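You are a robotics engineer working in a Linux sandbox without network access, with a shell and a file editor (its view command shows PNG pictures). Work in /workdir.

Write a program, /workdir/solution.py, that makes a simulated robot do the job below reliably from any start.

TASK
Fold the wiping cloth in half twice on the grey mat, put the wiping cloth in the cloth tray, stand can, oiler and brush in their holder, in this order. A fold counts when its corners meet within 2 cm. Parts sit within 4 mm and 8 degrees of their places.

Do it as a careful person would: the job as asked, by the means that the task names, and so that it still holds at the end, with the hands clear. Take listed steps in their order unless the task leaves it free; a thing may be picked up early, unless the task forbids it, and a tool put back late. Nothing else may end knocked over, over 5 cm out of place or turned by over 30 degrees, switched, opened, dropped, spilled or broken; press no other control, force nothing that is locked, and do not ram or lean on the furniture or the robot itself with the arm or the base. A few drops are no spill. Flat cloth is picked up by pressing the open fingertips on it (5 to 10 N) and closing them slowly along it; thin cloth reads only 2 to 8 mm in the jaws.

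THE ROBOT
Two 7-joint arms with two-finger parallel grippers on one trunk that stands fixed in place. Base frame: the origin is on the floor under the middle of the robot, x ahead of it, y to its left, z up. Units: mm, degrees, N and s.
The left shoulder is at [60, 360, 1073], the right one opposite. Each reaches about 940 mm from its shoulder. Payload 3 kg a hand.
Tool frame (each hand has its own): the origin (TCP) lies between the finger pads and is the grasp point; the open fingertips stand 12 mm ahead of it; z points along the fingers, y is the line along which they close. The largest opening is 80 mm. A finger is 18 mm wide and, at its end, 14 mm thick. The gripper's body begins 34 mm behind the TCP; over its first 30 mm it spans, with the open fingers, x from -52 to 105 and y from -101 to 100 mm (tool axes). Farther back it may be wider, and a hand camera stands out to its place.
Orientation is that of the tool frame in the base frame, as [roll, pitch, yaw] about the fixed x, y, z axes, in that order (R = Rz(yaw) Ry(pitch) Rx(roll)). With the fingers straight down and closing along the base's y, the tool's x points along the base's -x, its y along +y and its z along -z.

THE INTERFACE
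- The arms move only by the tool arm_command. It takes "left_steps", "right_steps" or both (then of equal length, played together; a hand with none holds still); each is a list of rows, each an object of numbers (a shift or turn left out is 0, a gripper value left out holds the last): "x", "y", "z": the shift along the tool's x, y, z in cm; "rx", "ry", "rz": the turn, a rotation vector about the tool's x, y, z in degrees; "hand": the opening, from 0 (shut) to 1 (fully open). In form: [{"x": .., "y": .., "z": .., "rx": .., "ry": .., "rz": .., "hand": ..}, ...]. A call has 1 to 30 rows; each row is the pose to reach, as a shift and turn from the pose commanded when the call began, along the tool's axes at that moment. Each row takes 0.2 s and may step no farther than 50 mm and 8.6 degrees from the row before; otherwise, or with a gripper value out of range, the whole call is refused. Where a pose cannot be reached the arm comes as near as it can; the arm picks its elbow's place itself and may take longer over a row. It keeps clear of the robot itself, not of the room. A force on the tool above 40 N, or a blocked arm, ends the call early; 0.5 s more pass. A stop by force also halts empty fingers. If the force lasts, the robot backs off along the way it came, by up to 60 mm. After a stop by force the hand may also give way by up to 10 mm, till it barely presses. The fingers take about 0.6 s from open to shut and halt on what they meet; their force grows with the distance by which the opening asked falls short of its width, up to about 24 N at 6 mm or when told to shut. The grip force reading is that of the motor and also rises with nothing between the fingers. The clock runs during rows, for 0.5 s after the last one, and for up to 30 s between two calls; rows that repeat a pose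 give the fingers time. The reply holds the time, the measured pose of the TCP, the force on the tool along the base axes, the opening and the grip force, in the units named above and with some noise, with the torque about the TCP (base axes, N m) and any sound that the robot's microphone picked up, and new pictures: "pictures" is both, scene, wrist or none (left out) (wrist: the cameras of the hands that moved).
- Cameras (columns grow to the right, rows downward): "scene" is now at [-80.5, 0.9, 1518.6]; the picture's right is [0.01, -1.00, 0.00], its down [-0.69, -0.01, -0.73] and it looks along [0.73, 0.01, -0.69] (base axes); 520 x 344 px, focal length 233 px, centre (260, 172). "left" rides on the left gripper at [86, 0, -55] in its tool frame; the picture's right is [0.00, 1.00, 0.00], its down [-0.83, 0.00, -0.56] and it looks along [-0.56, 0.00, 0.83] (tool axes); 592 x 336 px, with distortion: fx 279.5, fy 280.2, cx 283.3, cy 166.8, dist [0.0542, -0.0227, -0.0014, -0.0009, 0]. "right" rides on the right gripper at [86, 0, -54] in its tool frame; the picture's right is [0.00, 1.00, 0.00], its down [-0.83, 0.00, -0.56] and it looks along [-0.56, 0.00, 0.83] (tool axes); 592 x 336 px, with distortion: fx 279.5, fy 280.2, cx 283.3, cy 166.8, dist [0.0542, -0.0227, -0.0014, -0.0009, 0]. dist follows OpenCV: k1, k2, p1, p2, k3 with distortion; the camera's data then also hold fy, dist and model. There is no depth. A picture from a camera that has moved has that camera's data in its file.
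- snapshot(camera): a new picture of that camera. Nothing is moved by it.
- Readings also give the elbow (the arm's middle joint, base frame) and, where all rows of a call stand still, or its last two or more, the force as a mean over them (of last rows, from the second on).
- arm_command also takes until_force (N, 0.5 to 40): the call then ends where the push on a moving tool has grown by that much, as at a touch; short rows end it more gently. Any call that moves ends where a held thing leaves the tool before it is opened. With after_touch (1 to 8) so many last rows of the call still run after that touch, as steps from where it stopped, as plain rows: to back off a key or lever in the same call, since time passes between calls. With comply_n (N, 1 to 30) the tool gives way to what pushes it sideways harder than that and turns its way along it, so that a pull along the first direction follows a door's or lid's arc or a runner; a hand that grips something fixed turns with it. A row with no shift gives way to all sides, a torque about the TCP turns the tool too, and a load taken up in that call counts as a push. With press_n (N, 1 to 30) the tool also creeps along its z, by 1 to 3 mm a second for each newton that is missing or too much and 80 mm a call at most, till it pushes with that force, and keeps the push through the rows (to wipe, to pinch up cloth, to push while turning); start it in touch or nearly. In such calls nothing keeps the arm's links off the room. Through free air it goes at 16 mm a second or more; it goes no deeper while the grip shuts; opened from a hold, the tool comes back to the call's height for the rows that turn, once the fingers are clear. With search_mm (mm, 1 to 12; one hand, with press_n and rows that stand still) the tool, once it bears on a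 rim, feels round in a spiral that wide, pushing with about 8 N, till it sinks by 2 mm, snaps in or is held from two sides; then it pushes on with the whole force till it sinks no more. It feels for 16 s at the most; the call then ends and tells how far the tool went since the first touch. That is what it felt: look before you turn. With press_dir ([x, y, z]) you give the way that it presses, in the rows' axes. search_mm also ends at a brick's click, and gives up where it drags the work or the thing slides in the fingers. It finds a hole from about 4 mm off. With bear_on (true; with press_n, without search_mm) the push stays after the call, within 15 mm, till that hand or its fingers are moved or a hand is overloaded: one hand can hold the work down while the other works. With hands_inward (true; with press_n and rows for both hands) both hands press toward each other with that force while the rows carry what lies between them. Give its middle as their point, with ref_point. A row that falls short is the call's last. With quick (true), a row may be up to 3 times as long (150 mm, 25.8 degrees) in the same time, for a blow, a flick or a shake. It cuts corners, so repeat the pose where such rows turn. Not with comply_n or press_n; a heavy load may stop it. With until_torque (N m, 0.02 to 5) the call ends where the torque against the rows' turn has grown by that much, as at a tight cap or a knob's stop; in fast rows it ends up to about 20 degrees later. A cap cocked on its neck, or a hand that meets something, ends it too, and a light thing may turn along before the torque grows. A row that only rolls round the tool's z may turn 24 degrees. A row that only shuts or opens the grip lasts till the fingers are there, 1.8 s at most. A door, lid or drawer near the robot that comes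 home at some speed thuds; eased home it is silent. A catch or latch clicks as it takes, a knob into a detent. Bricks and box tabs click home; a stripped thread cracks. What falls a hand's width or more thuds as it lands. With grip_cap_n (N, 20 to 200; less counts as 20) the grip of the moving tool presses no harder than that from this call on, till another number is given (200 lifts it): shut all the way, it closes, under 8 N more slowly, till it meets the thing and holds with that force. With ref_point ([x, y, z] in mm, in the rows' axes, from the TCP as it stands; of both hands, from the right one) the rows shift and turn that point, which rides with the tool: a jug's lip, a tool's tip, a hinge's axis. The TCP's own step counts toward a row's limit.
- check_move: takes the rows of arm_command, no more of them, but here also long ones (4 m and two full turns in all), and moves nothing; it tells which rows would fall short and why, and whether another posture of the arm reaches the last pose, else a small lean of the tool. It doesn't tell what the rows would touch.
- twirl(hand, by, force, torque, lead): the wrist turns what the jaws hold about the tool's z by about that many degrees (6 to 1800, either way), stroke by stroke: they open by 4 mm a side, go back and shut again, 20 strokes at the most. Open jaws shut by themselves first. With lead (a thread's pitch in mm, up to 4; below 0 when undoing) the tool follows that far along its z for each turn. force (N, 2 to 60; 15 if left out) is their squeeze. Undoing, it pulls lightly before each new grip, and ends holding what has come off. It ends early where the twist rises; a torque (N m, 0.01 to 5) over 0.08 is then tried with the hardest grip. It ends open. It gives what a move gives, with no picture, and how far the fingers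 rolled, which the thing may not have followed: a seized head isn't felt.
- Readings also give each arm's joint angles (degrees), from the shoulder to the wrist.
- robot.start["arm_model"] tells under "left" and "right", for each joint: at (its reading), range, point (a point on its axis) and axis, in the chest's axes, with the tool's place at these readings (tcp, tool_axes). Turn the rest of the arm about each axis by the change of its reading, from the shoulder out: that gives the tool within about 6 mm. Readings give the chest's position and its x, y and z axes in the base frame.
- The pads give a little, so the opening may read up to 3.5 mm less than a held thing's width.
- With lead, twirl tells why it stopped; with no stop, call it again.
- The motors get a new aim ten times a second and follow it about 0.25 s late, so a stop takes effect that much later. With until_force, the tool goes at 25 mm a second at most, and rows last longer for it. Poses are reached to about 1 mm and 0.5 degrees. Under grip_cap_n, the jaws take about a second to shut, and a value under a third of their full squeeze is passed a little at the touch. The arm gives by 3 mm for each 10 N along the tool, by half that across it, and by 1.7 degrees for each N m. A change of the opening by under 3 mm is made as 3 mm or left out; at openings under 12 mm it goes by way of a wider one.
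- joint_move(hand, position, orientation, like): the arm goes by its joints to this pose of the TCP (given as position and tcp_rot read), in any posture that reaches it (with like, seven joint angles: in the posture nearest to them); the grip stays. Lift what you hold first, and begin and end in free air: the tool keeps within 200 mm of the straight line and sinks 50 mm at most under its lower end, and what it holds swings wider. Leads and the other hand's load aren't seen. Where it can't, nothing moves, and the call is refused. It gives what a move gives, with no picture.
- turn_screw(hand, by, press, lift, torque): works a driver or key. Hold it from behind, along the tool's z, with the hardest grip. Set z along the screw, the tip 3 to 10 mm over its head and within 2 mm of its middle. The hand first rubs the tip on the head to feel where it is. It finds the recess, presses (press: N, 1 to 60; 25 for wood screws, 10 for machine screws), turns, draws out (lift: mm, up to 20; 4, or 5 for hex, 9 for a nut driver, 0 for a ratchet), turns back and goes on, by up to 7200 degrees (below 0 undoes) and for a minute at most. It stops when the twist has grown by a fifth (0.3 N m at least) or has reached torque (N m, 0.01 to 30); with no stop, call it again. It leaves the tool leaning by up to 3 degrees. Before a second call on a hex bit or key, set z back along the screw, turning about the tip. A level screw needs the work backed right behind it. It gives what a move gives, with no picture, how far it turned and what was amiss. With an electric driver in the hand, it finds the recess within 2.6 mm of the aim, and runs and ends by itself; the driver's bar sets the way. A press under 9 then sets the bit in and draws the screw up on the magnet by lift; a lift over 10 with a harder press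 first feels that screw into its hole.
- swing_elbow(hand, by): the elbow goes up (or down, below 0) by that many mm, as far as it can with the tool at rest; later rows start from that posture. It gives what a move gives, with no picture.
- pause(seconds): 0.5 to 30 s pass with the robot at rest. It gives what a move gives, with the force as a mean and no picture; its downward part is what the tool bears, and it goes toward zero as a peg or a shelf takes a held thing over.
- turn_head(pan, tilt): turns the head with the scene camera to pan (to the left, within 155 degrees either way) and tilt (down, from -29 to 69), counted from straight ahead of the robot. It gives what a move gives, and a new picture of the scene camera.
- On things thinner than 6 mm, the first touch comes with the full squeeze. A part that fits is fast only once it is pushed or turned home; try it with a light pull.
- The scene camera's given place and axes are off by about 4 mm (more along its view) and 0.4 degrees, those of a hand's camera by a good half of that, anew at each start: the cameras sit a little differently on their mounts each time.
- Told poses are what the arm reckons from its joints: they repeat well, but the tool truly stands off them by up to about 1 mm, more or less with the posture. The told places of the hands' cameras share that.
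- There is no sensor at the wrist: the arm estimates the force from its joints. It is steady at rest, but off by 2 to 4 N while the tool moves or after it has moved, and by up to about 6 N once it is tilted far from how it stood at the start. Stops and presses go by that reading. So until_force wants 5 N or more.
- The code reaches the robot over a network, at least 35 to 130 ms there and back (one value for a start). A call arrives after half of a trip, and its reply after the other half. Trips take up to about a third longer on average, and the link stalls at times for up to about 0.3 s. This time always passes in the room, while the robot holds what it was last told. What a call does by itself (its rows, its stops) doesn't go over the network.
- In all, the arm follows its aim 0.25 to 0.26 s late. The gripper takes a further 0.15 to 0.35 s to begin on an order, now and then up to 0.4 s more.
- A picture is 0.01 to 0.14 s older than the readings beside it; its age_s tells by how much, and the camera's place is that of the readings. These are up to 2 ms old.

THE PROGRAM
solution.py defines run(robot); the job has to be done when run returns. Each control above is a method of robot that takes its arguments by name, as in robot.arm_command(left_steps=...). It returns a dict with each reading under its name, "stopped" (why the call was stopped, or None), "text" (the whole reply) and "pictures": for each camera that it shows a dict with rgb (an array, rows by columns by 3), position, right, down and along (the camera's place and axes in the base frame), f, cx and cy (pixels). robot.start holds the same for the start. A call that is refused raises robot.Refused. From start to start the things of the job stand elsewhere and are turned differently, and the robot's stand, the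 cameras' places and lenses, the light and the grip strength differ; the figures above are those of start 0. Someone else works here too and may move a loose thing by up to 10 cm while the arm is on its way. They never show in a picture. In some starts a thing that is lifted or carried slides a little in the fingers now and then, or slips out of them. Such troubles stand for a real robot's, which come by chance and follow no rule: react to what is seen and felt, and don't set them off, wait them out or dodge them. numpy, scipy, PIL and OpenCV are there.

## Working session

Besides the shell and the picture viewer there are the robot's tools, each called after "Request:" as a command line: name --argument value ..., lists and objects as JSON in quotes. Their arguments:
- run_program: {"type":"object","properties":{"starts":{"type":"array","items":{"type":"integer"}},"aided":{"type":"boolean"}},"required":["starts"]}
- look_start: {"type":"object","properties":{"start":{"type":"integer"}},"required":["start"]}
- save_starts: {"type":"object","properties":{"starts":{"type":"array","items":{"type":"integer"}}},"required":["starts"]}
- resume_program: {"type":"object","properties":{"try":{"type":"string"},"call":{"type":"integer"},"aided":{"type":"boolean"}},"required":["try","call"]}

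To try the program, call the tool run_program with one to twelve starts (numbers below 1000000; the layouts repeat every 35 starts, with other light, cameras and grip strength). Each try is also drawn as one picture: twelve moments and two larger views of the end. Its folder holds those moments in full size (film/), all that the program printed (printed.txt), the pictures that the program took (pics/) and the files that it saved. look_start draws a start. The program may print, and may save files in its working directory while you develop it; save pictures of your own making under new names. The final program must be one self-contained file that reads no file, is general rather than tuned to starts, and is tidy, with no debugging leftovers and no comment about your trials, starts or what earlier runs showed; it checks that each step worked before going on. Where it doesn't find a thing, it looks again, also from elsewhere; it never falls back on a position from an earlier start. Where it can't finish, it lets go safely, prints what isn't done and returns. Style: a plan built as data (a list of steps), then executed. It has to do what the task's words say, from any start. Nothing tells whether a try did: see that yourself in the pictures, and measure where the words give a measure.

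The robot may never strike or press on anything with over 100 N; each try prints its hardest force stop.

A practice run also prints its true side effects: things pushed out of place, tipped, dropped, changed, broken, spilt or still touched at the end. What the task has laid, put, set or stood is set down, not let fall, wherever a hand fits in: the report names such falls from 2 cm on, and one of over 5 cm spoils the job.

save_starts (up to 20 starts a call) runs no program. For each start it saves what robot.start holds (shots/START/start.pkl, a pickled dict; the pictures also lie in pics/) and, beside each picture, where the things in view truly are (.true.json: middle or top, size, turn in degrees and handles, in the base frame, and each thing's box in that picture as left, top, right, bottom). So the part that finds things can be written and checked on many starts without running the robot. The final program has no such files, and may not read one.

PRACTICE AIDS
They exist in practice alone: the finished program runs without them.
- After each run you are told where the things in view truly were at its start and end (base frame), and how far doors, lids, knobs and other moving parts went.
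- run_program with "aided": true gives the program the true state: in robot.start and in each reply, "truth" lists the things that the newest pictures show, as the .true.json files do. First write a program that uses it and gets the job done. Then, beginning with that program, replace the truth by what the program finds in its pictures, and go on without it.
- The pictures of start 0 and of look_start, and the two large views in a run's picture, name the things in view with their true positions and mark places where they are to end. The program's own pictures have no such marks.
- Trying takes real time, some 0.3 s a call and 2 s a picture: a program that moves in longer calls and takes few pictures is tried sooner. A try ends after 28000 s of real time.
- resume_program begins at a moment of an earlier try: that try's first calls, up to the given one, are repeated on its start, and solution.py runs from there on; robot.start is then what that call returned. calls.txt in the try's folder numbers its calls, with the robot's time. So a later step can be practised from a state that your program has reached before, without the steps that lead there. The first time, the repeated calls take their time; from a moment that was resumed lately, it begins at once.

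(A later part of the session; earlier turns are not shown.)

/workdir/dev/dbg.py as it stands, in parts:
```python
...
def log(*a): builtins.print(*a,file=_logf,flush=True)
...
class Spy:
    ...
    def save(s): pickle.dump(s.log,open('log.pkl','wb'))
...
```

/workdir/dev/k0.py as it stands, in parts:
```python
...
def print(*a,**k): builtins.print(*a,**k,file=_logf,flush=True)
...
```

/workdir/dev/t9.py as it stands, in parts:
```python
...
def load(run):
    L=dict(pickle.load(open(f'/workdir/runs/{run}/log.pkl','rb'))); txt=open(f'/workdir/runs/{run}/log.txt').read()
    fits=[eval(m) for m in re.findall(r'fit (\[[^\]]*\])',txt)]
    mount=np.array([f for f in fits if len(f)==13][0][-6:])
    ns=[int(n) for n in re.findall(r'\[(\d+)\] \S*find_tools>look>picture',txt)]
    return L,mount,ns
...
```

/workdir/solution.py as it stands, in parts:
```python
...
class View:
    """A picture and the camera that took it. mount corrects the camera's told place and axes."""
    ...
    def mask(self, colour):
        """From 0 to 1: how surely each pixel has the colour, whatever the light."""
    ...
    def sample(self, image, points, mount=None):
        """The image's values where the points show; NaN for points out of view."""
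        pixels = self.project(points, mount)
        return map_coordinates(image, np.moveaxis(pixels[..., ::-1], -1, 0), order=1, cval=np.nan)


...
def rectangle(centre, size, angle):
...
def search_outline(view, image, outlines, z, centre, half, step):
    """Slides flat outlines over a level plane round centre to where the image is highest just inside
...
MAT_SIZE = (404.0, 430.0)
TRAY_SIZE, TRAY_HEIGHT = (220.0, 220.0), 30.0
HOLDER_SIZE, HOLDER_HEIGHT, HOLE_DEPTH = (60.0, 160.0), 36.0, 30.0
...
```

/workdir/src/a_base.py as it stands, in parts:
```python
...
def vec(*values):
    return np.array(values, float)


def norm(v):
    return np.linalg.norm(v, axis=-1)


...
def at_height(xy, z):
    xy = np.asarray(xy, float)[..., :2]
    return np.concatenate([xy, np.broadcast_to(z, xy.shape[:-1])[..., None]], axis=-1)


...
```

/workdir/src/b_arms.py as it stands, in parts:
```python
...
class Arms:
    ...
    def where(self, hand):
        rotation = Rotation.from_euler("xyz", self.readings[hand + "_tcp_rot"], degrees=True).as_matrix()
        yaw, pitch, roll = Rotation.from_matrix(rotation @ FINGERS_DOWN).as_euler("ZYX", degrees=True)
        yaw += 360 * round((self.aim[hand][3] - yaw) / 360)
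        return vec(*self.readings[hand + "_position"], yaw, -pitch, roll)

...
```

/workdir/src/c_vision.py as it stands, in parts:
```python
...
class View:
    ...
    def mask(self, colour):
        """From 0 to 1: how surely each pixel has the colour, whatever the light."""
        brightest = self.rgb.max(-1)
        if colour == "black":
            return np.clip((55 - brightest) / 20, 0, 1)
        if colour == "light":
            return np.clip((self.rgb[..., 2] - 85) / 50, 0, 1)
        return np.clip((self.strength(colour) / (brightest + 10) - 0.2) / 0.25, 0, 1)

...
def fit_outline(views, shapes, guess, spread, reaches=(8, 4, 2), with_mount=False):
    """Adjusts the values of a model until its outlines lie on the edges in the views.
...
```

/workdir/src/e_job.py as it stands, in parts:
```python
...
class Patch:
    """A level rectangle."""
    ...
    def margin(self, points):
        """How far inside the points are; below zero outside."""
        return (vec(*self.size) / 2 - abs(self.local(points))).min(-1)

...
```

```bash
cd /workdir; cat src/f_cloth.py src/h_plan.py; cat dev/mk2.sh dev/dbg.py dev/e31.py dev/e30.py dev/summ.py
```

```text
# ---------------------------------------------------------------- steps: the cloth

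OVERHANG = {2: 19.0, 4: 23.0}  # how far so many layers of cloth stand out over an edge without drooping much
LANE = 94.0      # how far left of the mat's right side the cloth's middle lies while it overhangs
SLANT = 52.0     # of the fingers from upright when they take an overhang
WRIST_OVER = {"left": (-45, 9, 70, 145, -145, 31, 65), "right": (17, 35, 25, 124, -130, 40, 62)}  # joint angles for that


class Cloth(Patch):
    """The cloth's outline from above. Its corners run near left, near right, far right, far left."""

    def __init__(self, corners):
        near_left, near_right, far_right, far_left = self.corners = corners
        ahead = (far_left + far_right - near_left - near_right) / 2
        across = (near_left + far_left - near_right - far_right) / 2
        super().__init__(corners.mean(0), heading(ahead + (across[1], -across[0])), vec(norm(ahead), norm(across)))


def fit_corners(views, corners, z):
    """Lays the corners on the cloth's edges next to them. Returns them and the share of edge seen."""
    ways = [at_height(unit(np.roll(corners, k, axis=0) - corners), 0) for k in (1, -1)]

    def edges(v, _):
        return {"blue": np.hstack([line(c + 8 * along, c + 45 * along, -inward, 10) for a, b in (ways, ways[::-1])
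                                   for c, along, inward in zip(at_height(v.reshape(4, 2), z), a, b)])}

    values, share = fit_outline(views, edges, corners.ravel(), np.full(8, 20.0), (8, 4, 3))
    return values.reshape(4, 2), share


def see_cloth(job, view, centre, z):
    """The cloth in a view, if any, and whether all of it shows."""
    grid = floor_grid(centre, 380, 1)
    plan = view.sample(view.mask("blue"), at_height(grid, z))
    on_bench = np.maximum(job.mat.margin(grid), job.tray.margin(grid)) > -50
    contours, _ = cv2.findContours(((plan > 0.5) & on_bench).astype(np.uint8), cv2.RETR_EXTERNAL, cv2.CHAIN_APPROX_NONE)
    contour = max(contours, key=cv2.contourArea, default=None)
    if contour is None or cv2.contourArea(contour) < 4000:
        return None, False
    border = contour[:, 0, 1], contour[:, 0, 0]
    whole = not cv2.dilate(np.isnan(plan).astype(np.uint8), np.ones((13, 13)))[border].any()
    points = grid[border]
    angle = (cv2.minAreaRect(points.astype(np.float32))[2] - job.mat.angle + 45) % 90 - 45 + job.mat.angle
    corners = np.array([points[(points @ towards(angle + a)).argmax()] for a in (135, -135, -45, 45)])
    return Cloth(fit_corners([view], corners, z)[0] if whole else corners), whole


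def find_cloth(job, centre, hand="left", height=3):
    """Looks for the cloth round a point, then farther round, until all of it is in view."""
    for yaw, distance in ((0, 500), (0, 560), (-60 * SIDE[hand], 600), (30 * SIDE[hand], 650)):
        view = job.look(hand, at_height(centre, job.z), job.mat.angle + yaw, -15, distance)
        cloth, whole = see_cloth(job, view, centre, job.z + height)
        if whole:
            job.cloth = cloth
            return cloth
        centre = cloth.centre if cloth else job.mat.centre
    raise Failed("cannot find the cloth")


def cloth_unmoved(job, hands):
    """Checks the cloth's place in new pictures from where the hands are. Returns its corners, or None."""
    corners, share = fit_corners([job.picture(h) for h in hands], job.cloth.corners, job.z + 3)
    return corners if share > 0.5 and norm(corners - job.cloth.corners).max() < 10 else None


def check_fold(job, centre, size):
    job.park("right")
    if abs(find_cloth(job, centre, height=5).size - size).max() > 20:
        raise Failed("the corners do not meet")


def press(job, hands, force):
    for hand in hands:
        if not job.arms.lift([hand], -28, step=4, until_force=5):
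            raise Failed("the fingertips do not feel the mat")
    job.arms.jaws(hands, [None] * 4, press_n=force)


def slide_cloth(job, hold, way):
    """Presses the open left fingertips on the cloth, hold ahead of its middle, and slides it.
    way: (ahead, left, turn) for its middle, counted from the bench's front edge."""
    arms, front = job.arms, job.front
    goal = front.spot(*way[-1][:2])
    job.park("right")
    cloth = job.cloth or find_cloth(job, job.mat.centre)
    for _ in range(4):
        job.travel({"left": pose(cloth.spot(hold, 0), job.z + 28, cloth.angle)}, FULL_OPENING, rest=1)
        press(job, ["left"], 5)
        path = [pose(front.spot(ahead, left) + hold * towards(front.angle + turn), arms.aim["left"][2], front.angle + turn)
                for ahead, left, turn in way]
        arms.move({"left": path}, step=10, turn=5, press_n=5)
        arms.lift(["left"], 45)
        before, cloth = cloth, find_cloth(job, goal)
        if norm(cloth.centre - goal) < 20 and abs(cloth.angle - front.angle) < 8:
            return
        if norm(cloth.centre - before.centre) > 10:
            way = [(*way[-1][:2], 0)]
    raise Failed("the cloth does not follow the fingertips")


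def middle_grips(job, inset, height):
    """The hands' poses over the ends of the cloth's middle line, the jaws closing across that line."""
    ends = dict(zip(HANDS, (job.cloth.corners[:2] + job.cloth.corners[:1:-1]) / 2))
    across = unit(ends["left"] - ends["right"])
    angle = heading(across) - 90
    return {h: pose(ends[h] - SIDE[h] * inset * across - towards(angle), job.z + height, angle - 90 * SIDE[h])
            for h in HANDS}


def pinch_middle(job):
    """Pinches the flat cloth up at both ends of its middle line. False where it has moved or a hand misses it."""
    arms = job.arms
    job.travel(middle_grips(job, -16, 115), 40, rest=2)
    corners = cloth_unmoved(job, HANDS)
    if corners is None:
        return False
    job.cloth = Cloth(corners)
    over, down = middle_grips(job, 14, 50), middle_grips(job, 14, 24)
    arms.move({h: [over[h], down[h]] for h in HANDS}, rest=1)
    press(job, HANDS, 7)
    arms.jaws(HANDS, np.linspace(40, 11, 9)[1:], press_n=7)
    arms.jaws(HANDS, [2.5, 2.5])
    return all(arms.grip_force(h) > 1.5 or arms.opening(h) > 2.9 for h in HANDS)


def let_go(job, hands, opening, *shifts):
    job.arms.jaws(hands, [opening] * 3)
    job.arms.move({h: [shifted(job.arms.aim[h], by) for by in shifts] for h in hands}, step=8)


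def fold_by_middle(job, ahead, left):
    """Lifts the cloth by its middle line, so that the halves hang together, and draws it back over
    the bench's edge onto the mat until the fold is at (ahead, left)."""
    arms, front = job.arms, job.front
    for _ in range(4):
        if pinch_middle(job):
            break
        let_go(job, HANDS, 30, 60 * UP)
        job.park("right")
        find_cloth(job, job.cloth.centre)
    else:
        raise Failed("cannot pinch up the cloth")
    size = job.cloth.size * (0.5, 1)
    span = norm((arms.aim["left"] - arms.aim["right"])[:2]) + 0.5

    def both(*points):
        return {h: [pose(front.spot(x, left + SIDE[h] * span / 2), job.z + height, front.angle - 90 * SIDE[h])
                    for x, height in points] for h in HANDS}

    arms.lift(HANDS, 70, step=15)
    hanging = size[0] + 36
    arms.move(both((front.local(job.cloth.centre)[0], hanging), (-34, hanging), (-34, size[0] / 2)), step=20, rest=2)
    arms.move(both((31, 50), (ahead - 50, 34), (ahead, 25)), step=12)
    let_go(job, HANDS, 30, at_height(5 * towards(front.angle), 60))
    check_fold(job, front.spot(ahead - size[0] / 2 + 15, left), size)


def slanted(job, frame, hand, ahead, left, height, slant, splay=0):
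    """The pose with the fingertips at that point of a frame, the camera outward, and the fingers
    slanting ahead so that one pad lies over the other."""
    turns = [frame.angle - 90 * SIDE[hand], SIDE[hand] * slant, -splay]
    yaw, pitch, roll = Rotation.from_euler("ZXY", turns, degrees=True).as_euler("ZYX", degrees=True)
    p = pose(frame.spot(ahead, left), job.z + height, yaw, -pitch, roll)
    return shifted(p, -TIP * tool_axes(p)[:, 2])


def overhang(job, length):
    """How far the cloth stands out over the bench's edge; told by its far end, since the near one droops."""
    return length - job.front.local(job.cloth.corners[2:])[:, 0].mean()


def shut_on_overhang(job, lefts, splays):
    """Brings the lower pads up under the overhang and shuts the upper ones on them.
    False where the cloth has moved or a hand misses it."""
    arms = job.arms

    def lower_pads_at(*points):
        return {h: [slanted(job, job.front, h, x + wide / 2 * towards(SLANT)[0], lefts[h],
                            height + wide / 2 * towards(SLANT)[1], SLANT, splays[h]) for x, height, wide in points]
                for h in lefts}

    entry = lower_pads_at((-45, HIGH, 0))
    for hand in lefts:
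        arms.swing(hand, entry[hand][0], WRIST_OVER[hand])
    if cloth_unmoved(job, lefts) is not None:
        arms.move(lower_pads_at((-57, 180, 56), (-57, -24, 56)), 56, step=25)
        arms.move(lower_pads_at((-4, -24, 56), (-4, -2, 56)), step=6, rest=1)
        widths = np.linspace(56, 4, 12)
        arms.command(lower_pads_at(*[(-3, 3, wide) for wide in [*widths, 4, 4]]), [*widths[1:], 0, 0, 0])
        if all(arms.opening(h) > 1.5 for h in lefts):
            return True
        arms.jaws(lefts, [14] * 3)
        arms.move(lower_pads_at((-45, 30, 0), (-45, HIGH, 0)), step=15)
    return False


def take_near_end(job, length, layers, places, splays):
    """Lets the cloth's near end stand out over the bench's edge and takes all its layers by their faces.
    places gives, for each hand, how far to the left of the end's middle."""
    for _ in range(5):
        if abs(overhang(job, length) - OVERHANG[layers]) > 5 or abs(job.cloth.angle - job.front.angle) > 3:
            slide_cloth(job, -length / 10, [(length / 2 - OVERHANG[layers], LANE, 0)])
            continue
        if "left" not in places:
            job.park("left")
        middle = job.front.local(job.cloth.corners[:2])[:, 1].mean()
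        if shut_on_overhang(job, {h: middle + place for h, place in places.items()}, splays):
            return middle
        job.park(*places)
        find_cloth(job, job.cloth.centre)
    raise Failed("cannot take the cloth by its end")


def fold_by_end(job):
    """Takes the near end of the strip in both hands and lays it on the far end."""
    front, length = job.front, 2 * job.cloth.size[1] - 3
    places, splays = {h: SIDE[h] * (job.cloth.size[1] / 2 - 13) for h in HANDS}, {"left": 2, "right": 8}
    middle = take_near_end(job, length, 2, places, splays)
    flap = overhang(job, length) + 14
    far = front.local(job.cloth.corners[2:]).mean(0)
    turn = towards(job.cloth.angle - front.angle + 90)
    arc = ((0.08, 38, 50), (0.3, 68, 42), (0.57, 75, 33), (0.83, 52, 25), (1, 16, 20))  # share of the way, height, slant
    paths = {}
    for hand, place in places.items():
        start, end = vec(0, middle + place), far + place * turn - (flap, 0)
        paths[hand] = [slanted(job, front, hand, *(start + share * (end - start)), height, slant, splays[hand])
                       for share, height, slant in arc]
    job.arms.move(paths, step=13, turn=3, rest=1)
    ahead = towards(front.angle)
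    let_go(job, HANDS, 16, at_height(8 * ahead, 4), at_height(13 * ahead, 50))
    check_fold(job, job.cloth.spot(length / 4, 0), (length / 2, job.cloth.size[1]))


def put_in_tray(job):
    """Takes the folded cloth by its fold, carries it hanging from upright fingers, and draws it
    over the holder and the near rim into the tray, which keeps its layers flat and taut."""
    arms = job.arms
    job.park("left")
    measure_tray(job)
    length = job.cloth.size[0]
    middle = take_near_end(job, length, 4, {"right": 0}, {"right": 0})
    run_up = job.tray.local(job.holder.centre)[0] - 64
    up = ((0, 35, 40), (30, 80, 5), (60, length - 15, 0), (50, length + 40, 0))  # ahead, height, slant
    over = ((run_up, length + 40, 0), (run_up, length - 6, 0))
    down = ((run_up + 50, length - 20, 0), (-120, 90, 2), (-40, 52, 8), (length / 2 - 36, 22, 19))
    for frame, left, way in ((job.front, middle, up), (job.tray, 1, over), (job.tray, 1, down)):
        arms.move({"right": [slanted(job, frame, "right", x, left, *rest) for x, *rest in way]}, step=13, turn=4, rest=1)
    ahead = towards(job.tray.angle)
    let_go(job, ["right"], 16, at_height(8 * ahead, 6), at_height(12 * ahead, 50))
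    job.park("right")
    check_tray(job)


def check_tray(job):
    if job.tray.margin(find_cloth(job, job.tray.centre, "right", 12).corners).min() < 0:
        raise Failed("the cloth is not wholly in the tray")


# ---------------------------------------------------------------- the plan

def check_all(job):
    """A last look at the cloth and the tools."""
    check_tray(job)
    for tool in not_in_holder(job, TOOLS):
        stand_in_holder(job, tool)


def withdraw(job):
    """Sets down whatever the hands still hold and takes them away."""
    job.arms.tool_width = None
    holding = [h for h in HANDS if job.arms.holds(h)]
    if holding:
        job.set_down(holding)
    job.park(*HANDS)


PLAN = [
    ("survey the bench", survey_bench),
    ("measure the mat", measure_mat),
    ("measure the holder", measure_holder),
    ("feel the bench's front edge", feel_front_edge),
    ("square the cloth to the mat", slide_cloth, -97, [(163, 175, 0)]),
    ("fold the cloth in half", fold_by_middle, 176, 175),
    ("turn the cloth for the second fold", slide_cloth, 0, [(151, 175, 15), (162, 165, 75), (162, 135, 90), (129, LANE, 90)]),
    ("fold the cloth in half again", fold_by_end),
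    ("put the cloth in the tray", put_in_tray),
    *[(f"stand the {tool.name} in the holder", stand_in_holder, tool) for tool in TOOLS],
    ("check the result", check_all),
]


def run(robot):
    job = Job(robot)
    for number, (name, step, *details) in enumerate(PLAN):
        try:
            step(job, *details)
        except (Failed, robot.Refused, ValueError) as trouble:
            print(f"Could not {name}: {trouble}.")
            print("Not done: " + "; ".join(rest[0] for rest in PLAN[number:]) + ".")
            break
    else:
        print("The cloth is folded and in its tray; can, oiler and brush stand in the holder.")
    try:
        withdraw(job)
    except (Failed, robot.Refused) as trouble:
        print(f"Could not take the hands away: {trouble}.")
#!/bin/bash
cd /workdir/src; cat [a-h]_*.py > ../solution.py; cd ../dev; for f in "$@"; do cat $f >> ../solution.py; done
mkdir -p /tmp/pf; cd /tmp/pf; python -m pyflakes /workdir/solution.py 2>&1 | grep -v "No module"; python -c "
import runpy; g=runpy.run_path('/workdir/solution.py'); print('ok',g['run'].__name__)"

import builtins, pickle, traceback
np.set_printoptions(precision=1, suppress=True, linewidth=200)
_logf=open('log.txt','w')
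def log(*a): builtins.print(*a,file=_logf,flush=True)
def say(*a): builtins.print(*a); log(*a)
class Spy:
    def __init__(s,r): s.r=r; s.start=r.start; s.Refused=r.Refused; s.n=0; s.log=[(0,dict(r.start))]; s.things={}; s.take(r.start)
    def take(s,r):
        for t in r.get('truth') or []:
            if 'centre' in t: s.things[t['name']]=t
    def __getattr__(s,name):
        def call(**kw):
            r=getattr(s.r,name)(**kw); s.n+=1; s.take(r)
            if r.get('pictures'): s.log.append((s.n,dict(r)))
            st=traceback.extract_stack()[:-1]; tag='>'.join(f.name for f in st[-4:] if f.name not in('command','move','run','<module>'))
            hs=[h for h in HANDS if h+'_steps' in kw and h+'_position' in r]
            def ps(h):
                R=Rotation.from_euler('xyz',r[h+'_tcp_rot'],degrees=True).as_matrix(); return np.r_[r[h+'_position'],Rotation.from_matrix(R@FINGERS_DOWN).as_euler('ZYX',degrees=True)*[1,-1,1]]
            log(f"[{s.n}] {tag} t={r.get('t')}",kw.get('camera',''),*[f"| {h[0]} {ps(h)} F{r[h+'_ft_force']} e={round(r[h+'_elbow'][2]-1073)} o={r[h+'_opening']} g={r[h+'_grasp_force']}" for h in hs],r.get('stopped') or '')
            extra=[l for l in r['text'].split('\n') if not l.startswith(('left joints','right joints','stopped in','t:','left_','right_','chest','head','pictures'))]
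            if extra: log('     ',extra)
            return r
        return call
    def save(s): pickle.dump(s.log,open('log.pkl','wb'))
NAMES={'can':'cleaner can','oiler':'oiler','brush':'dusting brush'}
def true_place(robot,t):
    T=robot.things[NAMES[t.name]]; return vec(*T['centre'])-t.length/2*UP,T['tilt']
def spy_on(job):
    G=globals(); robot=job.robot
    def wrap(name,after):
        f=G[name]
        def g(*a,**k):
            r=f(*a,**k); after(r,*a); return r
        G[name]=g
    def err(t):
        f,a=job.places[t]; tf,tt=true_place(robot,t); return f"{t.name} at {tf} tilt {tt} err {f-tf} {np.degrees(np.arccos(min(1,a[2]))):.1f}"
    wrap('find_tools',lambda r,j,w:[log('FIND',err(t)) for t in w if t in job.places])
    wrap('still_there',lambda r,j,t:(log if r else say)('STILL',r,err(t)))
    wrap('choose_grip',lambda r,j,t:log('GRIP',r,room(r,wide_opening(t),obstacles(job,t))))
    wrap('choose_route',lambda r,*a:log('ROUTE',*[k[:4] for k in r]))
    wrap('fit_outline',lambda r,*a:log('   fit',np.round(r[0],2).tolist(),round(r[1],2)) if len(r[0])>6 else log('   share',round(r[1],2)))
    c=Hold.check
    def check(s):
        f0=s.foot.copy(); c(s); h=job.arms.where('right'); tf,tt=true_place(robot,s.tool)
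        log('HOLD',s.tool.name,'change',s.foot-f0,'err',h[:3]+tool_axes(h)@s.foot-tf,'true tilt',tt,'est',round(np.degrees(np.arccos(min(1,(tool_axes(h)@s.axis)[2]))),1))
    Hold.check=check

def true_corners(robot): return np.array(robot.things['wiping cloth']['own_corners'],float)
def spread3(c): return round(max(norm(p-q) for p in c for q in c))
def cloth_spy(job):
    G=globals(); robot=job.robot
    def wrap(name,after):
        f=G[name]
        def g(*a,**k):
            r=f(*a,**k); after(r,*a); return r
        G[name]=g
    def tc(): return true_corners(robot).ravel().astype(int) if robot.things else ''
    wrap('find_cloth',lambda r,*a:log('CLOTH',r.corners.ravel(),r.size,round(r.angle,1),'TRUE',tc()))
    def corners(r,views,c,z):
        if len(views)==2 or job.arms.aim['right'][5]<-30: log('HOVER',r[0].ravel(),round(r[1],2),'moved',(r[0]-c).ravel(),'TRUE',tc())
    wrap('fit_corners',corners)
    for n in ('pinch_middle','shut_on_overhang'): wrap(n,lambda r,*a,n=n:(log if r else say)(n,r,[(job.arms.opening(h),job.arms.grip_force(h)) for h in HANDS]))
    wrap('overhang',lambda r,j,l:log('OVER',round(r,1),round(l,1),tc()))
    wrap('measure_tray',lambda r,j:log('TRAY',j.tray))
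UPTO=99
def setup(job): pass
def run(robot):
    robot=Spy(robot); job=Job(robot); out=[]
    if robot.things: spy_on(job)
    cloth_spy(job); setup(job)
    try:
        for name,step,*details in PLAN[:UPTO]:
            log('STEP',name); step(job,*details)
            if robot.things and step in (fold_by_middle,fold_by_end,put_in_tray) and name[:2]!='sq':
                c=true_corners(robot); s=spread3(c)
                out+=[name[:4],s if s<200 else round(max(norm(c[0]-c[3]),norm(c[1]-c[2])))]
        withdraw(job)
    except Exception as e: log(traceback.format_exc()); say('ERROR',name,repr(e)[:150])
    say(*out,job.front.centre if job.front else ''); robot.save()

_nih=not_in_holder
def not_in_holder(job,tools):
    r=_nih(job,tools); (say if r else log)('NOTIN',[t.name for t in r]); return r
_st=search_tool
def search_tool(tool,views,region):
    r=_st(tool,views,region)
    if r is None: say('MISS',tool.name)
    else: log('LIKE',tool.name,tool.likeness(views,r[0][None],r[1][None]).round(2).tolist())
    return r
_rt=right_tool; _do=draw_out; _cp=Arms.can_pass
def right_tool(job,tool):
    say('UP',tool.name,job.places[tool][0].round(),round(heading(job.places[tool][1])),round(job.places[tool][1][2],1)); _rt(job,tool)
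def draw_out(job,tool): say('DRAW'); _do(job,tool)
def can_pass(s,hand,poses):
    r=_cp(s,hand,poses); log('PASS',r,poses[1],poses[2],poses[-1])
    if not r: say('NOPASS')
    return r
Arms.can_pass=can_pass
_as=after_slip
def after_slip(job,tool):
    say('SLIP',tool.name,'held' if job.arms.holds('right') else 'out',job.arms.where('right')[:3].round()); _as(job,tool)

PLAN=PLAN[:4]+[("park",lambda job:job.park('left')),("tray",measure_tray)]+PLAN[-4:]
def check_tray(job): pass
import sys,glob,re
for d in sorted(glob.glob(f'/workdir/runs/{sys.argv[1]}_start*'),key=lambda d:int(d.split('start')[1])):
    p=open(d+'/printed.txt').read().strip().replace('\n',' | ')
    try: t=open(d+'/log.txt').read()
    except OSError: t=''
    print(d.split('/')[-1],p[:300],'| slips',len(re.findall(r'stand_\w+>\S* t=.*left the tool',t)),'standup',len(set(re.findall(r'stand_up>close_on.* t=(\S+)',t))),'routes',[round(float(re.findall(r'[-\d.]+',l)[2])-740) for l in re.findall(r'ROUTE (.*)',t)])
    ins=re.split(r'STEP stand the ',t)[1:]
    if ins: print('      probes',[len(re.findall(r'insert>check>check>picture',s)) for s in ins],'press',[len(re.findall(r'insert>jaws',s)) for s in ins],'hold err',[re.sub(r'\s+',' ',m[-1]) for s in ins for m in [re.findall(r'HOLD.*err \[([^\]]*)\]',s)] if m])
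```

```bash
cd /workdir; ls runs | wc -l; ls runs/055_start85 runs/055_start85/pics; cat runs/055_start85/pics/003_scene.json; head -30 runs/055_start85/log.txt; ls shots | wc -l; ls shots/0 shots/0/pics; cat shots/0/pics/*scene*.true.json | head -80
```

```text
324
runs/055_start85:
calls.txt
film
film.png
log.pkl
log.txt
pics
printed.txt
solution.py

runs/055_start85/pics:
000_left.json
000_left.png
000_right.json
000_right.png
000_scene.json
000_scene.png
003_scene.json
003_scene.png
005_left.json
005_left.png
008_left.json
008_left.png
010_left.json
010_left.png
014_left.json
014_left.png
017_left.json
017_left.png
020_left.json
020_left.png
022_left.json
022_left.png
025_left.json
025_left.png
029_left.json
029_left.png
031_left.json
031_left.png
034_left.json
034_left.png
036_left.json
036_left.png
038_left.json
038_left.png
042_left.json
042_left.png
045_left.json
045_left.png
{"position": [-81.9, -0.1, 1516.2], "right": [-0.0012, -1.0, 0.0], "down": [-0.7074, 0.0008, -0.7068], "along": [0.7068, -0.0008, -0.7074], "f": 247.6, "cx": 260.0, "cy": 172.0, "age_s": 0.03}STEP survey the bench
[1] survey_bench>park>swing t=1.5  
[2] survey_bench>park>swing t=3.8  
[3] survey_bench>scene t=4.9  
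STEP measure the mat
[4] look>travel t=9.7  | l [ 656.6  -15.  1106.8    0.   -10.1    0. ] F[-2.8, -2.0, -2.3] e=196 o=80.1 g=0.1 
[5] measure_mat>look>picture t=None left 
      ['taken']
[6] look>travel t=13.2  | l [ 564.8 -221.8  972.6   50.    10.1    0.1] F[-0.3, 0.3, -1.3] e=134 o=80.1 g=0.1 
[7] measure_mat>look>picture t=None left 
      ['taken']
[8] look>travel t=16.2  | l [ 506.3 -166.   953.1    0.1   20.1   -0.1] F[-1.1, -1.0, 0.6] e=244 o=80.1 g=0.0 
[9] measure_mat>look>picture t=None left 
      ['taken']
[10] look>travel t=20.1  | l [ 548.2 -154.7  982.6  -88.7   -1.2   -0.2] F[0.4, -2.2, -2.3] e=202 o=80.1 g=0.1 
[11] look>travel t=23.9  | l [ 584.8 -144.9 1007.2 -165.   -20.1   -0.3] F[-0.2, -1.1, -1.0] e=212 o=80.1 g=0.1 
[12] measure_mat>look>picture t=None left 
      ['taken']
[13] look>travel t=27.9  | l [ 708.1  -44.4 1031.   -90.    -0.1   -0.1] F[-2.8, -2.2, -3.0] e=152 o=80.1 g=0.0 
[14] measure_mat>look>picture t=None left 
      ['taken']
   fit [750.41, -27.76, 744.12, -2.28, 394.22, 434.69, 0.39, 0.13, 0.16, -0.01, 0.03, 0.01] 0.39
[15] look>travel t=34.1  | l [ 659.4  -27.2 1106.2   19.8  -10.1    0.1] F[-2.1, -2.1, -2.6] e=196 o=80.1 g=0.1 
[16] measure_mat>look>picture t=None left 
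      ['taken']
[17] look>travel t=37.0  | l [ 566.8 -225.7  972.8   40.    10.    -0.1] F[0.1, 0.1, -3.0] e=137 o=80.1 g=0.0 
[18] measure_mat>look>picture t=None left 
      ['taken']
[19] look>travel t=39.3  | l [ 514.4 -211.2  953.    20.2   20.    -0.1] F[-0.2, -2.1, -3.1] e=203 o=80.1 g=0.0 
[20] measure_mat>look>picture t=None left 
35
shots/0:
pics
start.pkl

shots/0/pics:
000_left.json
000_left.png
000_left.true.json
000_right.json
000_right.png
000_right.true.json
000_scene.json
000_scene.png
000_scene.true.json
{"time_s": 0.0, "things": [{"name": "wiping cloth", "centre": [765.0, 195.0, 742.0], "corners": [[899.0, 343.0, 741.0], [604.0, 327.0, 741.0], [633.0, 33.0, 741.0], [926.0, 79.0, 741.0]], "top_z": 765.0, "own_corners": [[604.0, 327.0, 741.0], [633.0, 33.0, 741.0], [926.0, 79.0, 741.0], [899.0, 343.0, 741.0]], "lies_open": 0.95, "box": [188, 145, 255, 192]}, {"name": "grey mat", "top": [760.0, 200.0, 740.0], "size": [420.0, 400.0], "yaw": -90.0}, {"name": "cloth tray", "top": [818.0, -135.0, 744.0], "size": [210.0, 210.0], "yaw": -90.0}, {"name": "cleaner can", "centre": [654.0, -308.0, 802.0], "size": [40.0, 40.0, 125.0], "yaw": -65.0, "tilt": 0, "foot_top_z": [740.0, 865.0], "box": [325, 161, 340, 187]}, {"name": "oiler", "centre": [858.0, -324.0, 792.0], "size": [28.0, 28.0, 104.0], "yaw": -79.0, "tilt": 0, "foot_top_z": [740.0, 844.0], "box": [322, 140, 329, 157]}, {"name": "dusting brush", "centre": [785.0, -331.0, 799.0], "size": [22.0, 22.0, 118.0], "yaw": -78.0, "tilt": 0, "foot_top_z": [740.0, 858.0], "box": [327, 144, 336, 166]}]}
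```

```bash
cd /workdir; cat > dev/t15.py <<'EOF'
import glob,json,re,numpy as np
from PIL import Image
seen={}
for f in sorted(glob.glob('/workdir/runs/*/pics/00[2-4]_scene.png')):
    j=json.load(open(f[:-4]+'.json'))
    if abs(j['along'][2]+0.707)<0.01 and abs(j['along'][1])<0.02:
        seen[int(re.search(r'start(\d+)',f).group(1))]=f
print(len(seen),sorted(seen))
ims=[np.array(Image.open(f).convert('RGB')) for f in seen.values()]
m=[im[130:230,150:400].mean() for im in ims]
o=np.argsort(m)
ks=list(seen)
print([(ks[i],int(m[i])) for i in o])
sel=list(o[:3])+list(o[-5:])+[o[len(o)//2]]
tiles=[np.array(Image.fromarray(ims[i][110:230,150:390]).resize((600,300),Image.BICUBIC)) for i in sel]
Image.fromarray(np.vstack([np.hstack(tiles[i:i+3]) for i in (0,3,6)])).save('/tmp/v1.png')
EOF
python dev/t15.py
```

```text
87 [0, 1, 2, 3, 4, 5, 6, 7, 8, 9, 10, 11, 12, 13, 14, 15, 16, 17, 18, 19, 20, 21, 22, 23, 24, 25, 26, 27, 28, 29, 30, 31, 32, 33, 34, 35, 36, 37, 38, 39, 40, 41, 42, 43, 44, 45, 46, 47, 48, 49, 50, 51, 52, 53, 54, 55, 56, 57, 58, 59, 60, 61, 62, 63, 64, 65, 66, 67, 68, 69, 70, 71, 72, 73, 74, 75, 76, 77, 78, 79, 80, 81, 82, 83, 84, 85, 86]
[(60, 81), (6, 86), (33, 87), (9, 87), (81, 89), (24, 94), (70, 94), (65, 96), (36, 96), (16, 97), (83, 97), (55, 98), (61, 99), (77, 100), (64, 100), (63, 101), (7, 101), (47, 101), (40, 101), (57, 101), (29, 102), (15, 102), (27, 102), (69, 102), (30, 102), (71, 102), (28, 103), (62, 103), (84, 103), (86, 103), (76, 103), (80, 104), (54, 104), (52, 104), (43, 105), (3, 105), (26, 105), (56, 105), (31, 105), (68, 106), (0, 106), (41, 106), (38, 107), (20, 107), (78, 108), (14, 108), (10, 109), (67, 109), (48, 109), (59, 109), (82, 109), (44, 110), (37, 110), (35, 110), (49, 111), (32, 111), (72, 111), (51, 111), (50, 111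), (53, 112), (73, 112), (4, 113), (75, 115), (11, 116), (22, 117), (42, 118), (46, 119), (21, 119), (19, 119), (13, 119), (74, 120), (45, 120), (34, 120), (23, 120), (25, 121), (5, 123), (17, 124), (79, 126), (58, 127), (39, 128), (18, 129), (8, 129), (12, 131), (2, 131), (66, 134), (1, 134), (85, 144)]
```

View /tmp/v1.png

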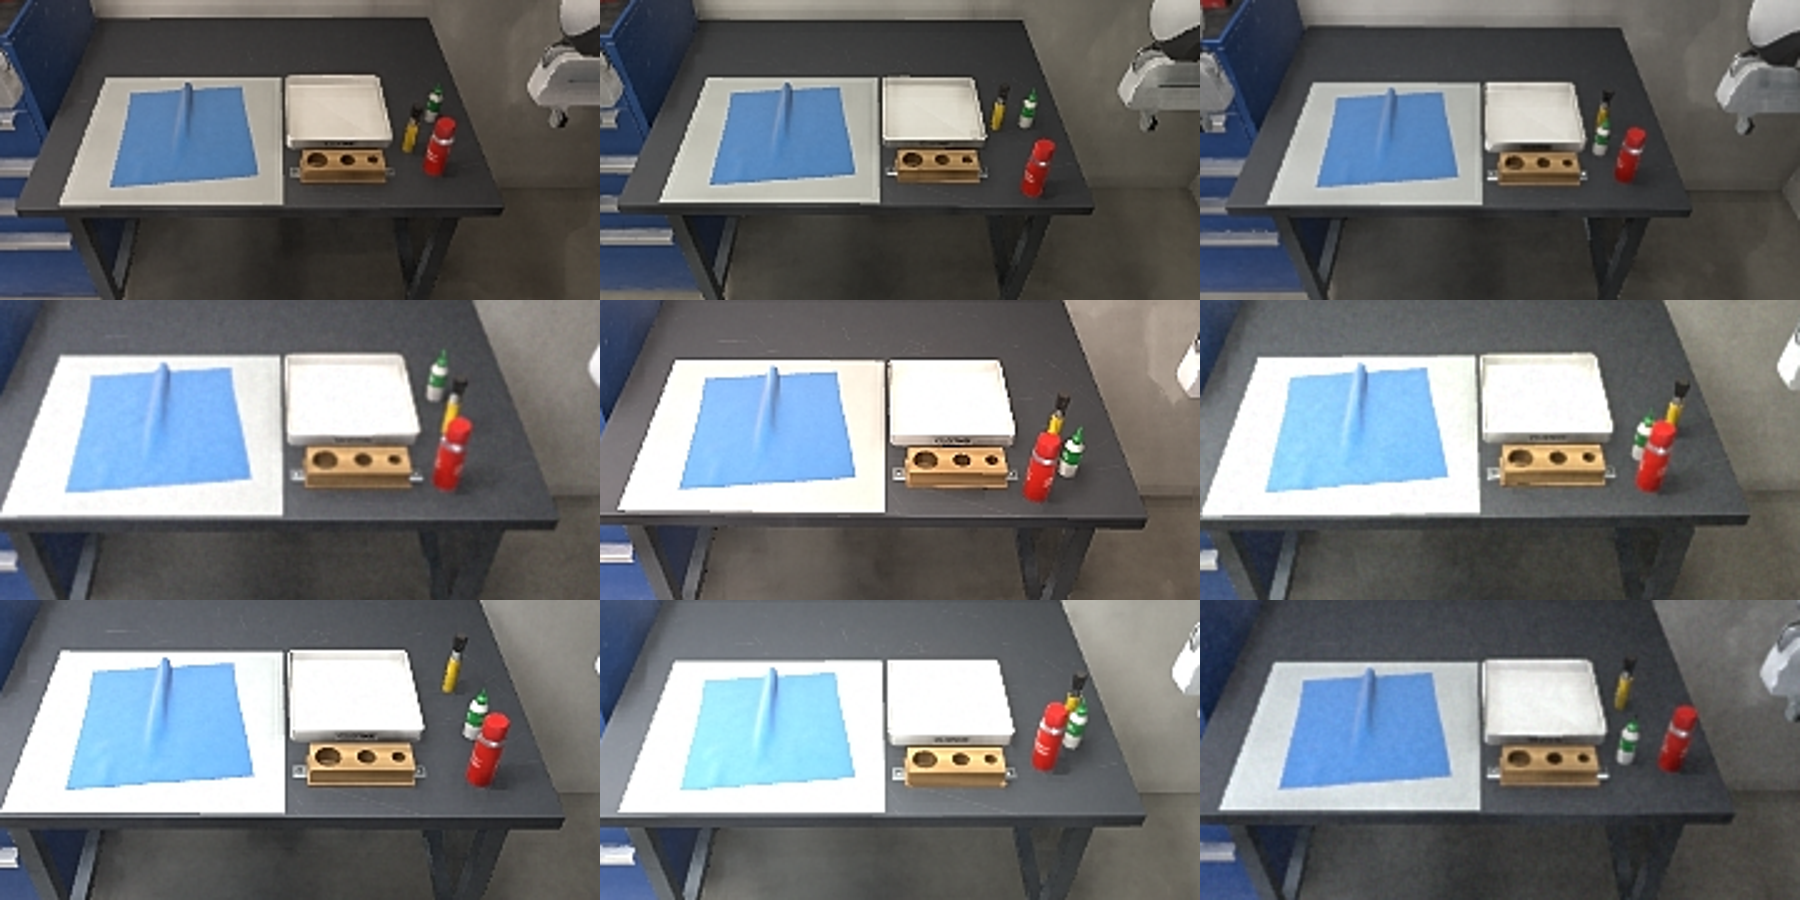

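```bash
cd /workdir/dev; ./mk2.sh; cat > t16.py <<'EOF'
import glob,json,re,numpy as np,runpy,sys
from PIL import Image
G=runpy.run_path('/workdir/solution.py'); globals().update({k:v for k,v in G.items() if k[0]!='_'})
np.set_printoptions(precision=2,suppress=True,linewidth=200)
seen={}
for f in sorted(glob.glob('/workdir/runs/*/pics/00[2-4]_scene.png')):
    j=json.load(open(f[:-4]+'.json'))
    if abs(j['along'][2]+0.707)<0.01 and abs(j['along'][1])<0.02:
        seen[int(re.search(r'start(\d+)',f).group(1))]=f
def load(f,gain=1):
    j=json.load(open(f[:-4]+'.json')); j['rgb']=np.clip(np.array(Image.open(f).convert('RGB'))*float(gain),0,255); return View(j)
if __name__=='__main__':
  wanted = {"mat": ("light", MAT_SIZE, 0, 6), "tray": ("light", TRAY_SIZE, TRAY_HEIGHT, 5),"holder": ("wood", HOLDER_SIZE, HOLDER_HEIGHT - 6, 5)}
  for s in (85,1,66,2,60,6,0):
    view=load(seen[s]); out=[]
    for name,(colour,size,height,step) in wanted.items():
        angles=np.arange(-42,43,6)
        c,k,con=search_outline(view,view.mask(colour),[rectangle(0,size,a) for a in angles],740+height,(750,0),360,step)
        out+=[name,c,angles[k],round(con,2)]
    c,k,con=search_outline(view,view.mask('light'),[rectangle(0,MAT_SIZE,a) for a in angles],740,(760,200),40,6)
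    print(s,*out,'near truth',c,round(con,2), 'bench',view.sample(view.rgb[...,2],np.array([[1100,0,740.],[600,-300,740],[1100,300,740]])))
EOF
python t16.py
```

```text
ok run
85 mat [768. -36.] 0 0.35 tray [ 825. -140.] 0 0.48 holder [ 620. -130.] -6 0.68 near truth [766. 206.] 0.24 bench [112.7  111.81 122.07]
1 mat [786. 210.] 0 0.35 tray [ 840. -135.] 0 0.68 holder [ 635. -135.] 0 0.6 near truth [778. 212.] 0.36 bench [100.29  92.23 108.51]
66 mat [774. 222.] 0 0.35 tray [ 835. -125.] 0 0.65 holder [ 635. -125.] 0 0.62 near truth [772. 224.] 0.32 bench [ 92.74  82.44 109.  ]
2 mat [762. 210.] 0 0.71 tray [ 820. -140.] 0 0.74 holder [ 615. -130.] 0 0.57 near truth [766. 206.] 0.66 bench [90.52 62.83 98.22]
60 mat [762. 210.] 0 0.96 tray [ 825. -135.] 0 0.96 holder [ 610. -130.] 0 0.56 near truth [766. 212.] 0.97 bench [54.2  52.03 61.28]
6 mat [774. 216.] 0 0.99 tray [ 830. -130.] 0 0.97 holder [ 615. -125.] 0 0.58 near truth [772. 218.] 0.95 bench [61.78 25.72 65.22]
0 mat [774. 210.] 0 0.79 tray [ 835. -140.] 0 0.67 holder [ 620. -135.] 0 0.53 near truth [778. 206.] 0.81 bench [72.   69.72 81.24]
```

```bash
cd /workdir/dev; cat > t17.py <<'EOF'
from t16 import *
from multiprocessing import Pool
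def variants(view):
    b=view.rgb[...,2]
    th=cv2.threshold(b.astype(np.uint8),0,255,cv2.THRESH_OTSU)[0]
    top=np.percentile(b,98)
    return {'old':view.mask('light'),'otsu':np.clip((b-th)/50+.5,0,1),'log':np.log(b+10),'top':np.clip((b/top-0.5)/0.3,0,1)}
def one(a):
    s,g=a; view=load(seen[s],g); out={}
    angles=np.arange(-42,43,6)
    for n,im in variants(view).items():
        for name,size,height,step,true in (('mat',MAT_SIZE,0,6,(770,210)),('tray',TRAY_SIZE,30,5,(828,-135))):
            c,k,con=search_outline(view,im,[rectangle(0,size,a) for a in angles],740+height,(750,0),360,step)
            out[n,name]=(norm(c-true),con,angles[k])
    return out
jobs=[(s,g) for s in seen for g in (0.7,1,1.25)]
with Pool(8) as p: R=p.map(one,jobs)
for key in R[0]:
    a=np.array([r[key] for r in R]); bad=a[:,0]>35
    print(key,'bad',bad.sum(),[jobs[i] for i in np.where(bad)[0]][:8],'min con good',a[~bad,1].min().round(2),np.percentile(a[~bad,1],5).round(2),'max con bad',a[bad,1].max().round(2) if bad.any() else None,'ang',abs(a[~bad,2]).max())
EOF
nproc; time python t17.py
```

```text
2
('old', 'mat') bad 13 [(12, 1.25), (18, 1.25), (21, 1.25), (3, 1.25), (8, 1.25), (1, 1.25), (34, 1.25), (39, 1.25)] min con good 0.26 0.38 max con bad 0.37 ang 0.0
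('old', 'tray') bad 0 [] min con good 0.14 0.41 max con bad None ang 0.0
('otsu', 'mat') bad 0 [] min con good 0.76 0.87 max con bad None ang 0.0
('otsu', 'tray') bad 0 [] min con good 0.71 0.82 max con bad None ang 0.0
('log', 'mat') bad 0 [] min con good 0.46 0.65 max con bad None ang 0.0
('log', 'tray') bad 0 [] min con good 0.53 0.67 max con bad None ang 0.0
('top', 'mat') bad 0 [] min con good 0.58 0.81 max con bad None ang 0.0
('top', 'tray') bad 0 [] min con good 0.69 0.83 max con bad None ang 0.0
real	7m8.179s
user	12m54.323s
sys	1m6.079s
```

```bash
cd /workdir; python - <<'EOF'
p='src/c_vision.py'; s=open(p).read()
s=s.replace('''            return np.clip((self.rgb[..., 2] - 85) / 50, 0, 1)
''','''            parting = cv2.threshold(self.rgb[..., 2].astype(np.uint8), 0, 255, cv2.THRESH_OTSU)[0]
            return np.clip((self.rgb[..., 2] - max(parting, 100)) / 50 + 0.5, 0, 1)
''')
open(p,'w').write(s)
EOF
cd dev; ./mk2.sh; cat > t18.py <<'EOF'
from t16 import *
import os
def loadh(f,gain=1):
    j=json.load(open(f[:-4]+'.json')); j['rgb']=np.clip(np.array(Image.open(f).convert('RGB'))*float(gain),0,255); return View(j,np.zeros(6))
done={}
for d in sorted(glob.glob('/workdir/runs/0[3-5]*')):
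    if not os.path.exists(d+'/log.txt'): continue
    m=re.search(r'\[(\d+)\] \S*measure_tray>look>picture',open(d+'/log.txt').read())
    if m:
        fs=glob.glob(d+f'/pics/{int(m.group(1)):03d}_right.png')
        if fs: done[d.split('start')[1]]=fs[0]
print(len(done))
R=[]
for s,f in done.items():
  for g in (0.75,1.25):
    view=loadh(f,g); angles=np.arange(-12,13,2)
    c,k,con=search_outline(view,view.mask('light'),[rectangle(0,TRAY_SIZE,a) for a in angles],770,(830,-135),130,3)
    R.append((int(s),g,*(c-(818,-135)),angles[k],con))
R=np.array(R); print(R[:,2:].min(0),R[:,2:].max(0)); print(R[np.argsort(R[:,5])[:5]])
EOF
time python t18.py
```

```text
ok run
8
[-12.   -21.    -2.     0.01] [-3.   6.   2.   0.3]
[[  3.     0.75  -3.   -21.    -2.     0.01]
 [  3.     1.25  -3.   -21.    -2.     0.01]
 [ 26.     1.25  -3.   -18.     0.     0.02]
 [ 26.     0.75  -6.   -15.     0.     0.02]
 [ 43.     0.75  -3.   -18.     0.     0.18]]
real	0m3.782s
user	0m3.618s
sys	0m0.273s
```

```bash
cd /workdir/dev; cat > t18.py <<'EOF'
from t16 import *
import os,pickle
done={}
for d in sorted(glob.glob('/workdir/runs/0[3-5]*')):
    if not os.path.exists(d+'/log.txt') or not os.path.exists(d+'/log.pkl'): continue
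    m=re.search(r'\[(\d+)\] \S*measure_tray>look>picture',open(d+'/log.txt').read())
    if m: done[d.split('start')[1]]=(d,int(m.group(1)))
print(len(done))
R=[]
for s,(d,n) in done.items():
  pic=dict(pickle.load(open(d+'/log.pkl','rb')))[n]['pictures']['right']
  for g in (0.75,1.25):
    view=View({**pic,'rgb':np.clip(pic['rgb']*g,0,255)},np.zeros(6)); angles=np.arange(-12,13,2)
    c,k,con=search_outline(view,view.mask('light'),[rectangle(0,TRAY_SIZE,a) for a in angles],770,(830,-135),130,3)
    R.append((int(s),g,*(c-(818,-135)),angles[k],con))
R=np.array(R); print(R[:,2:].min(0),R[:,2:].max(0)); print(R[np.argsort(R[:,5])[:5]])
EOF
time python t18.py
```

```text
81
[ -9.   -21.     0.     0.49] [6.   9.   2.   0.66]
[[ 23.     0.75  -3.   -18.     0.     0.49]
 [ 76.     0.75   3.   -15.     0.     0.49]
 [ 55.     0.75  -6.   -15.     0.     0.52]
 [ 34.     0.75  -3.   -21.     0.     0.54]
 [ 24.     0.75   6.   -18.     0.     0.54]]
real	0m29.225s
user	0m25.737s
sys	0m2.574s
```

```bash
cd /workdir/dev; cat >> t18.py <<'EOF'
mat=Patch(vec(760,200),0,MAT_SIZE); R=[]; rim=770
for s,(d,n) in done.items():
  pic=dict(pickle.load(open(d+'/log.pkl','rb')))[n]['pictures']['right']
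  for g in (0.75,1,1.25):
    view=View({**pic,'rgb':np.clip(pic['rgb']*g,0,255)},np.zeros(6)); angles=np.arange(-12,13,2)
    centre,k,con=search_outline(view,view.mask('light'),[rectangle(0,TRAY_SIZE,a) for a in angles],770,(830,-135),130,3)
    clear = mat.margin(rectangle(at_height(centre, rim), TRAY_SIZE, angles[k])[0]) < -35
    values, sh = fit_outline([view], lambda v, _: {"light": rectangle(at_height(v, rim), TRAY_SIZE, v[2])[:, clear]},np.r_[centre, angles[k]], vec(30, 30, 10), (26, 8, 3))
    R.append((int(s),g,*(values-(818,-135,0)),sh))
R=np.array(R); print(R[:,2:].min(0),R[:,2:].max(0),R[:,2:].mean(0)); print(R[np.argsort(-abs(R[:,3]))[:5]])
EOF
time python t18.py | tail -7
```

```text
 [ 24.     0.75   6.   -18.     0.     0.54]]
[-7.37 -5.13 -0.43  0.61] [2.72 4.52 0.3  1.  ] [-1.24 -0.18 -0.07  0.97]
[[ 0.    1.25  1.24 -5.13 -0.13  0.99]
 [ 0.    0.75  1.17 -5.12 -0.09  0.97]
 [ 0.    1.    1.21 -5.12 -0.13  0.99]
 [73.    0.75  0.14  4.52  0.12  0.68]
 [73.    1.    0.14  4.52  0.12  0.68]]
real	1m15.925s
user	1m12.925s
sys	0m2.905s
```

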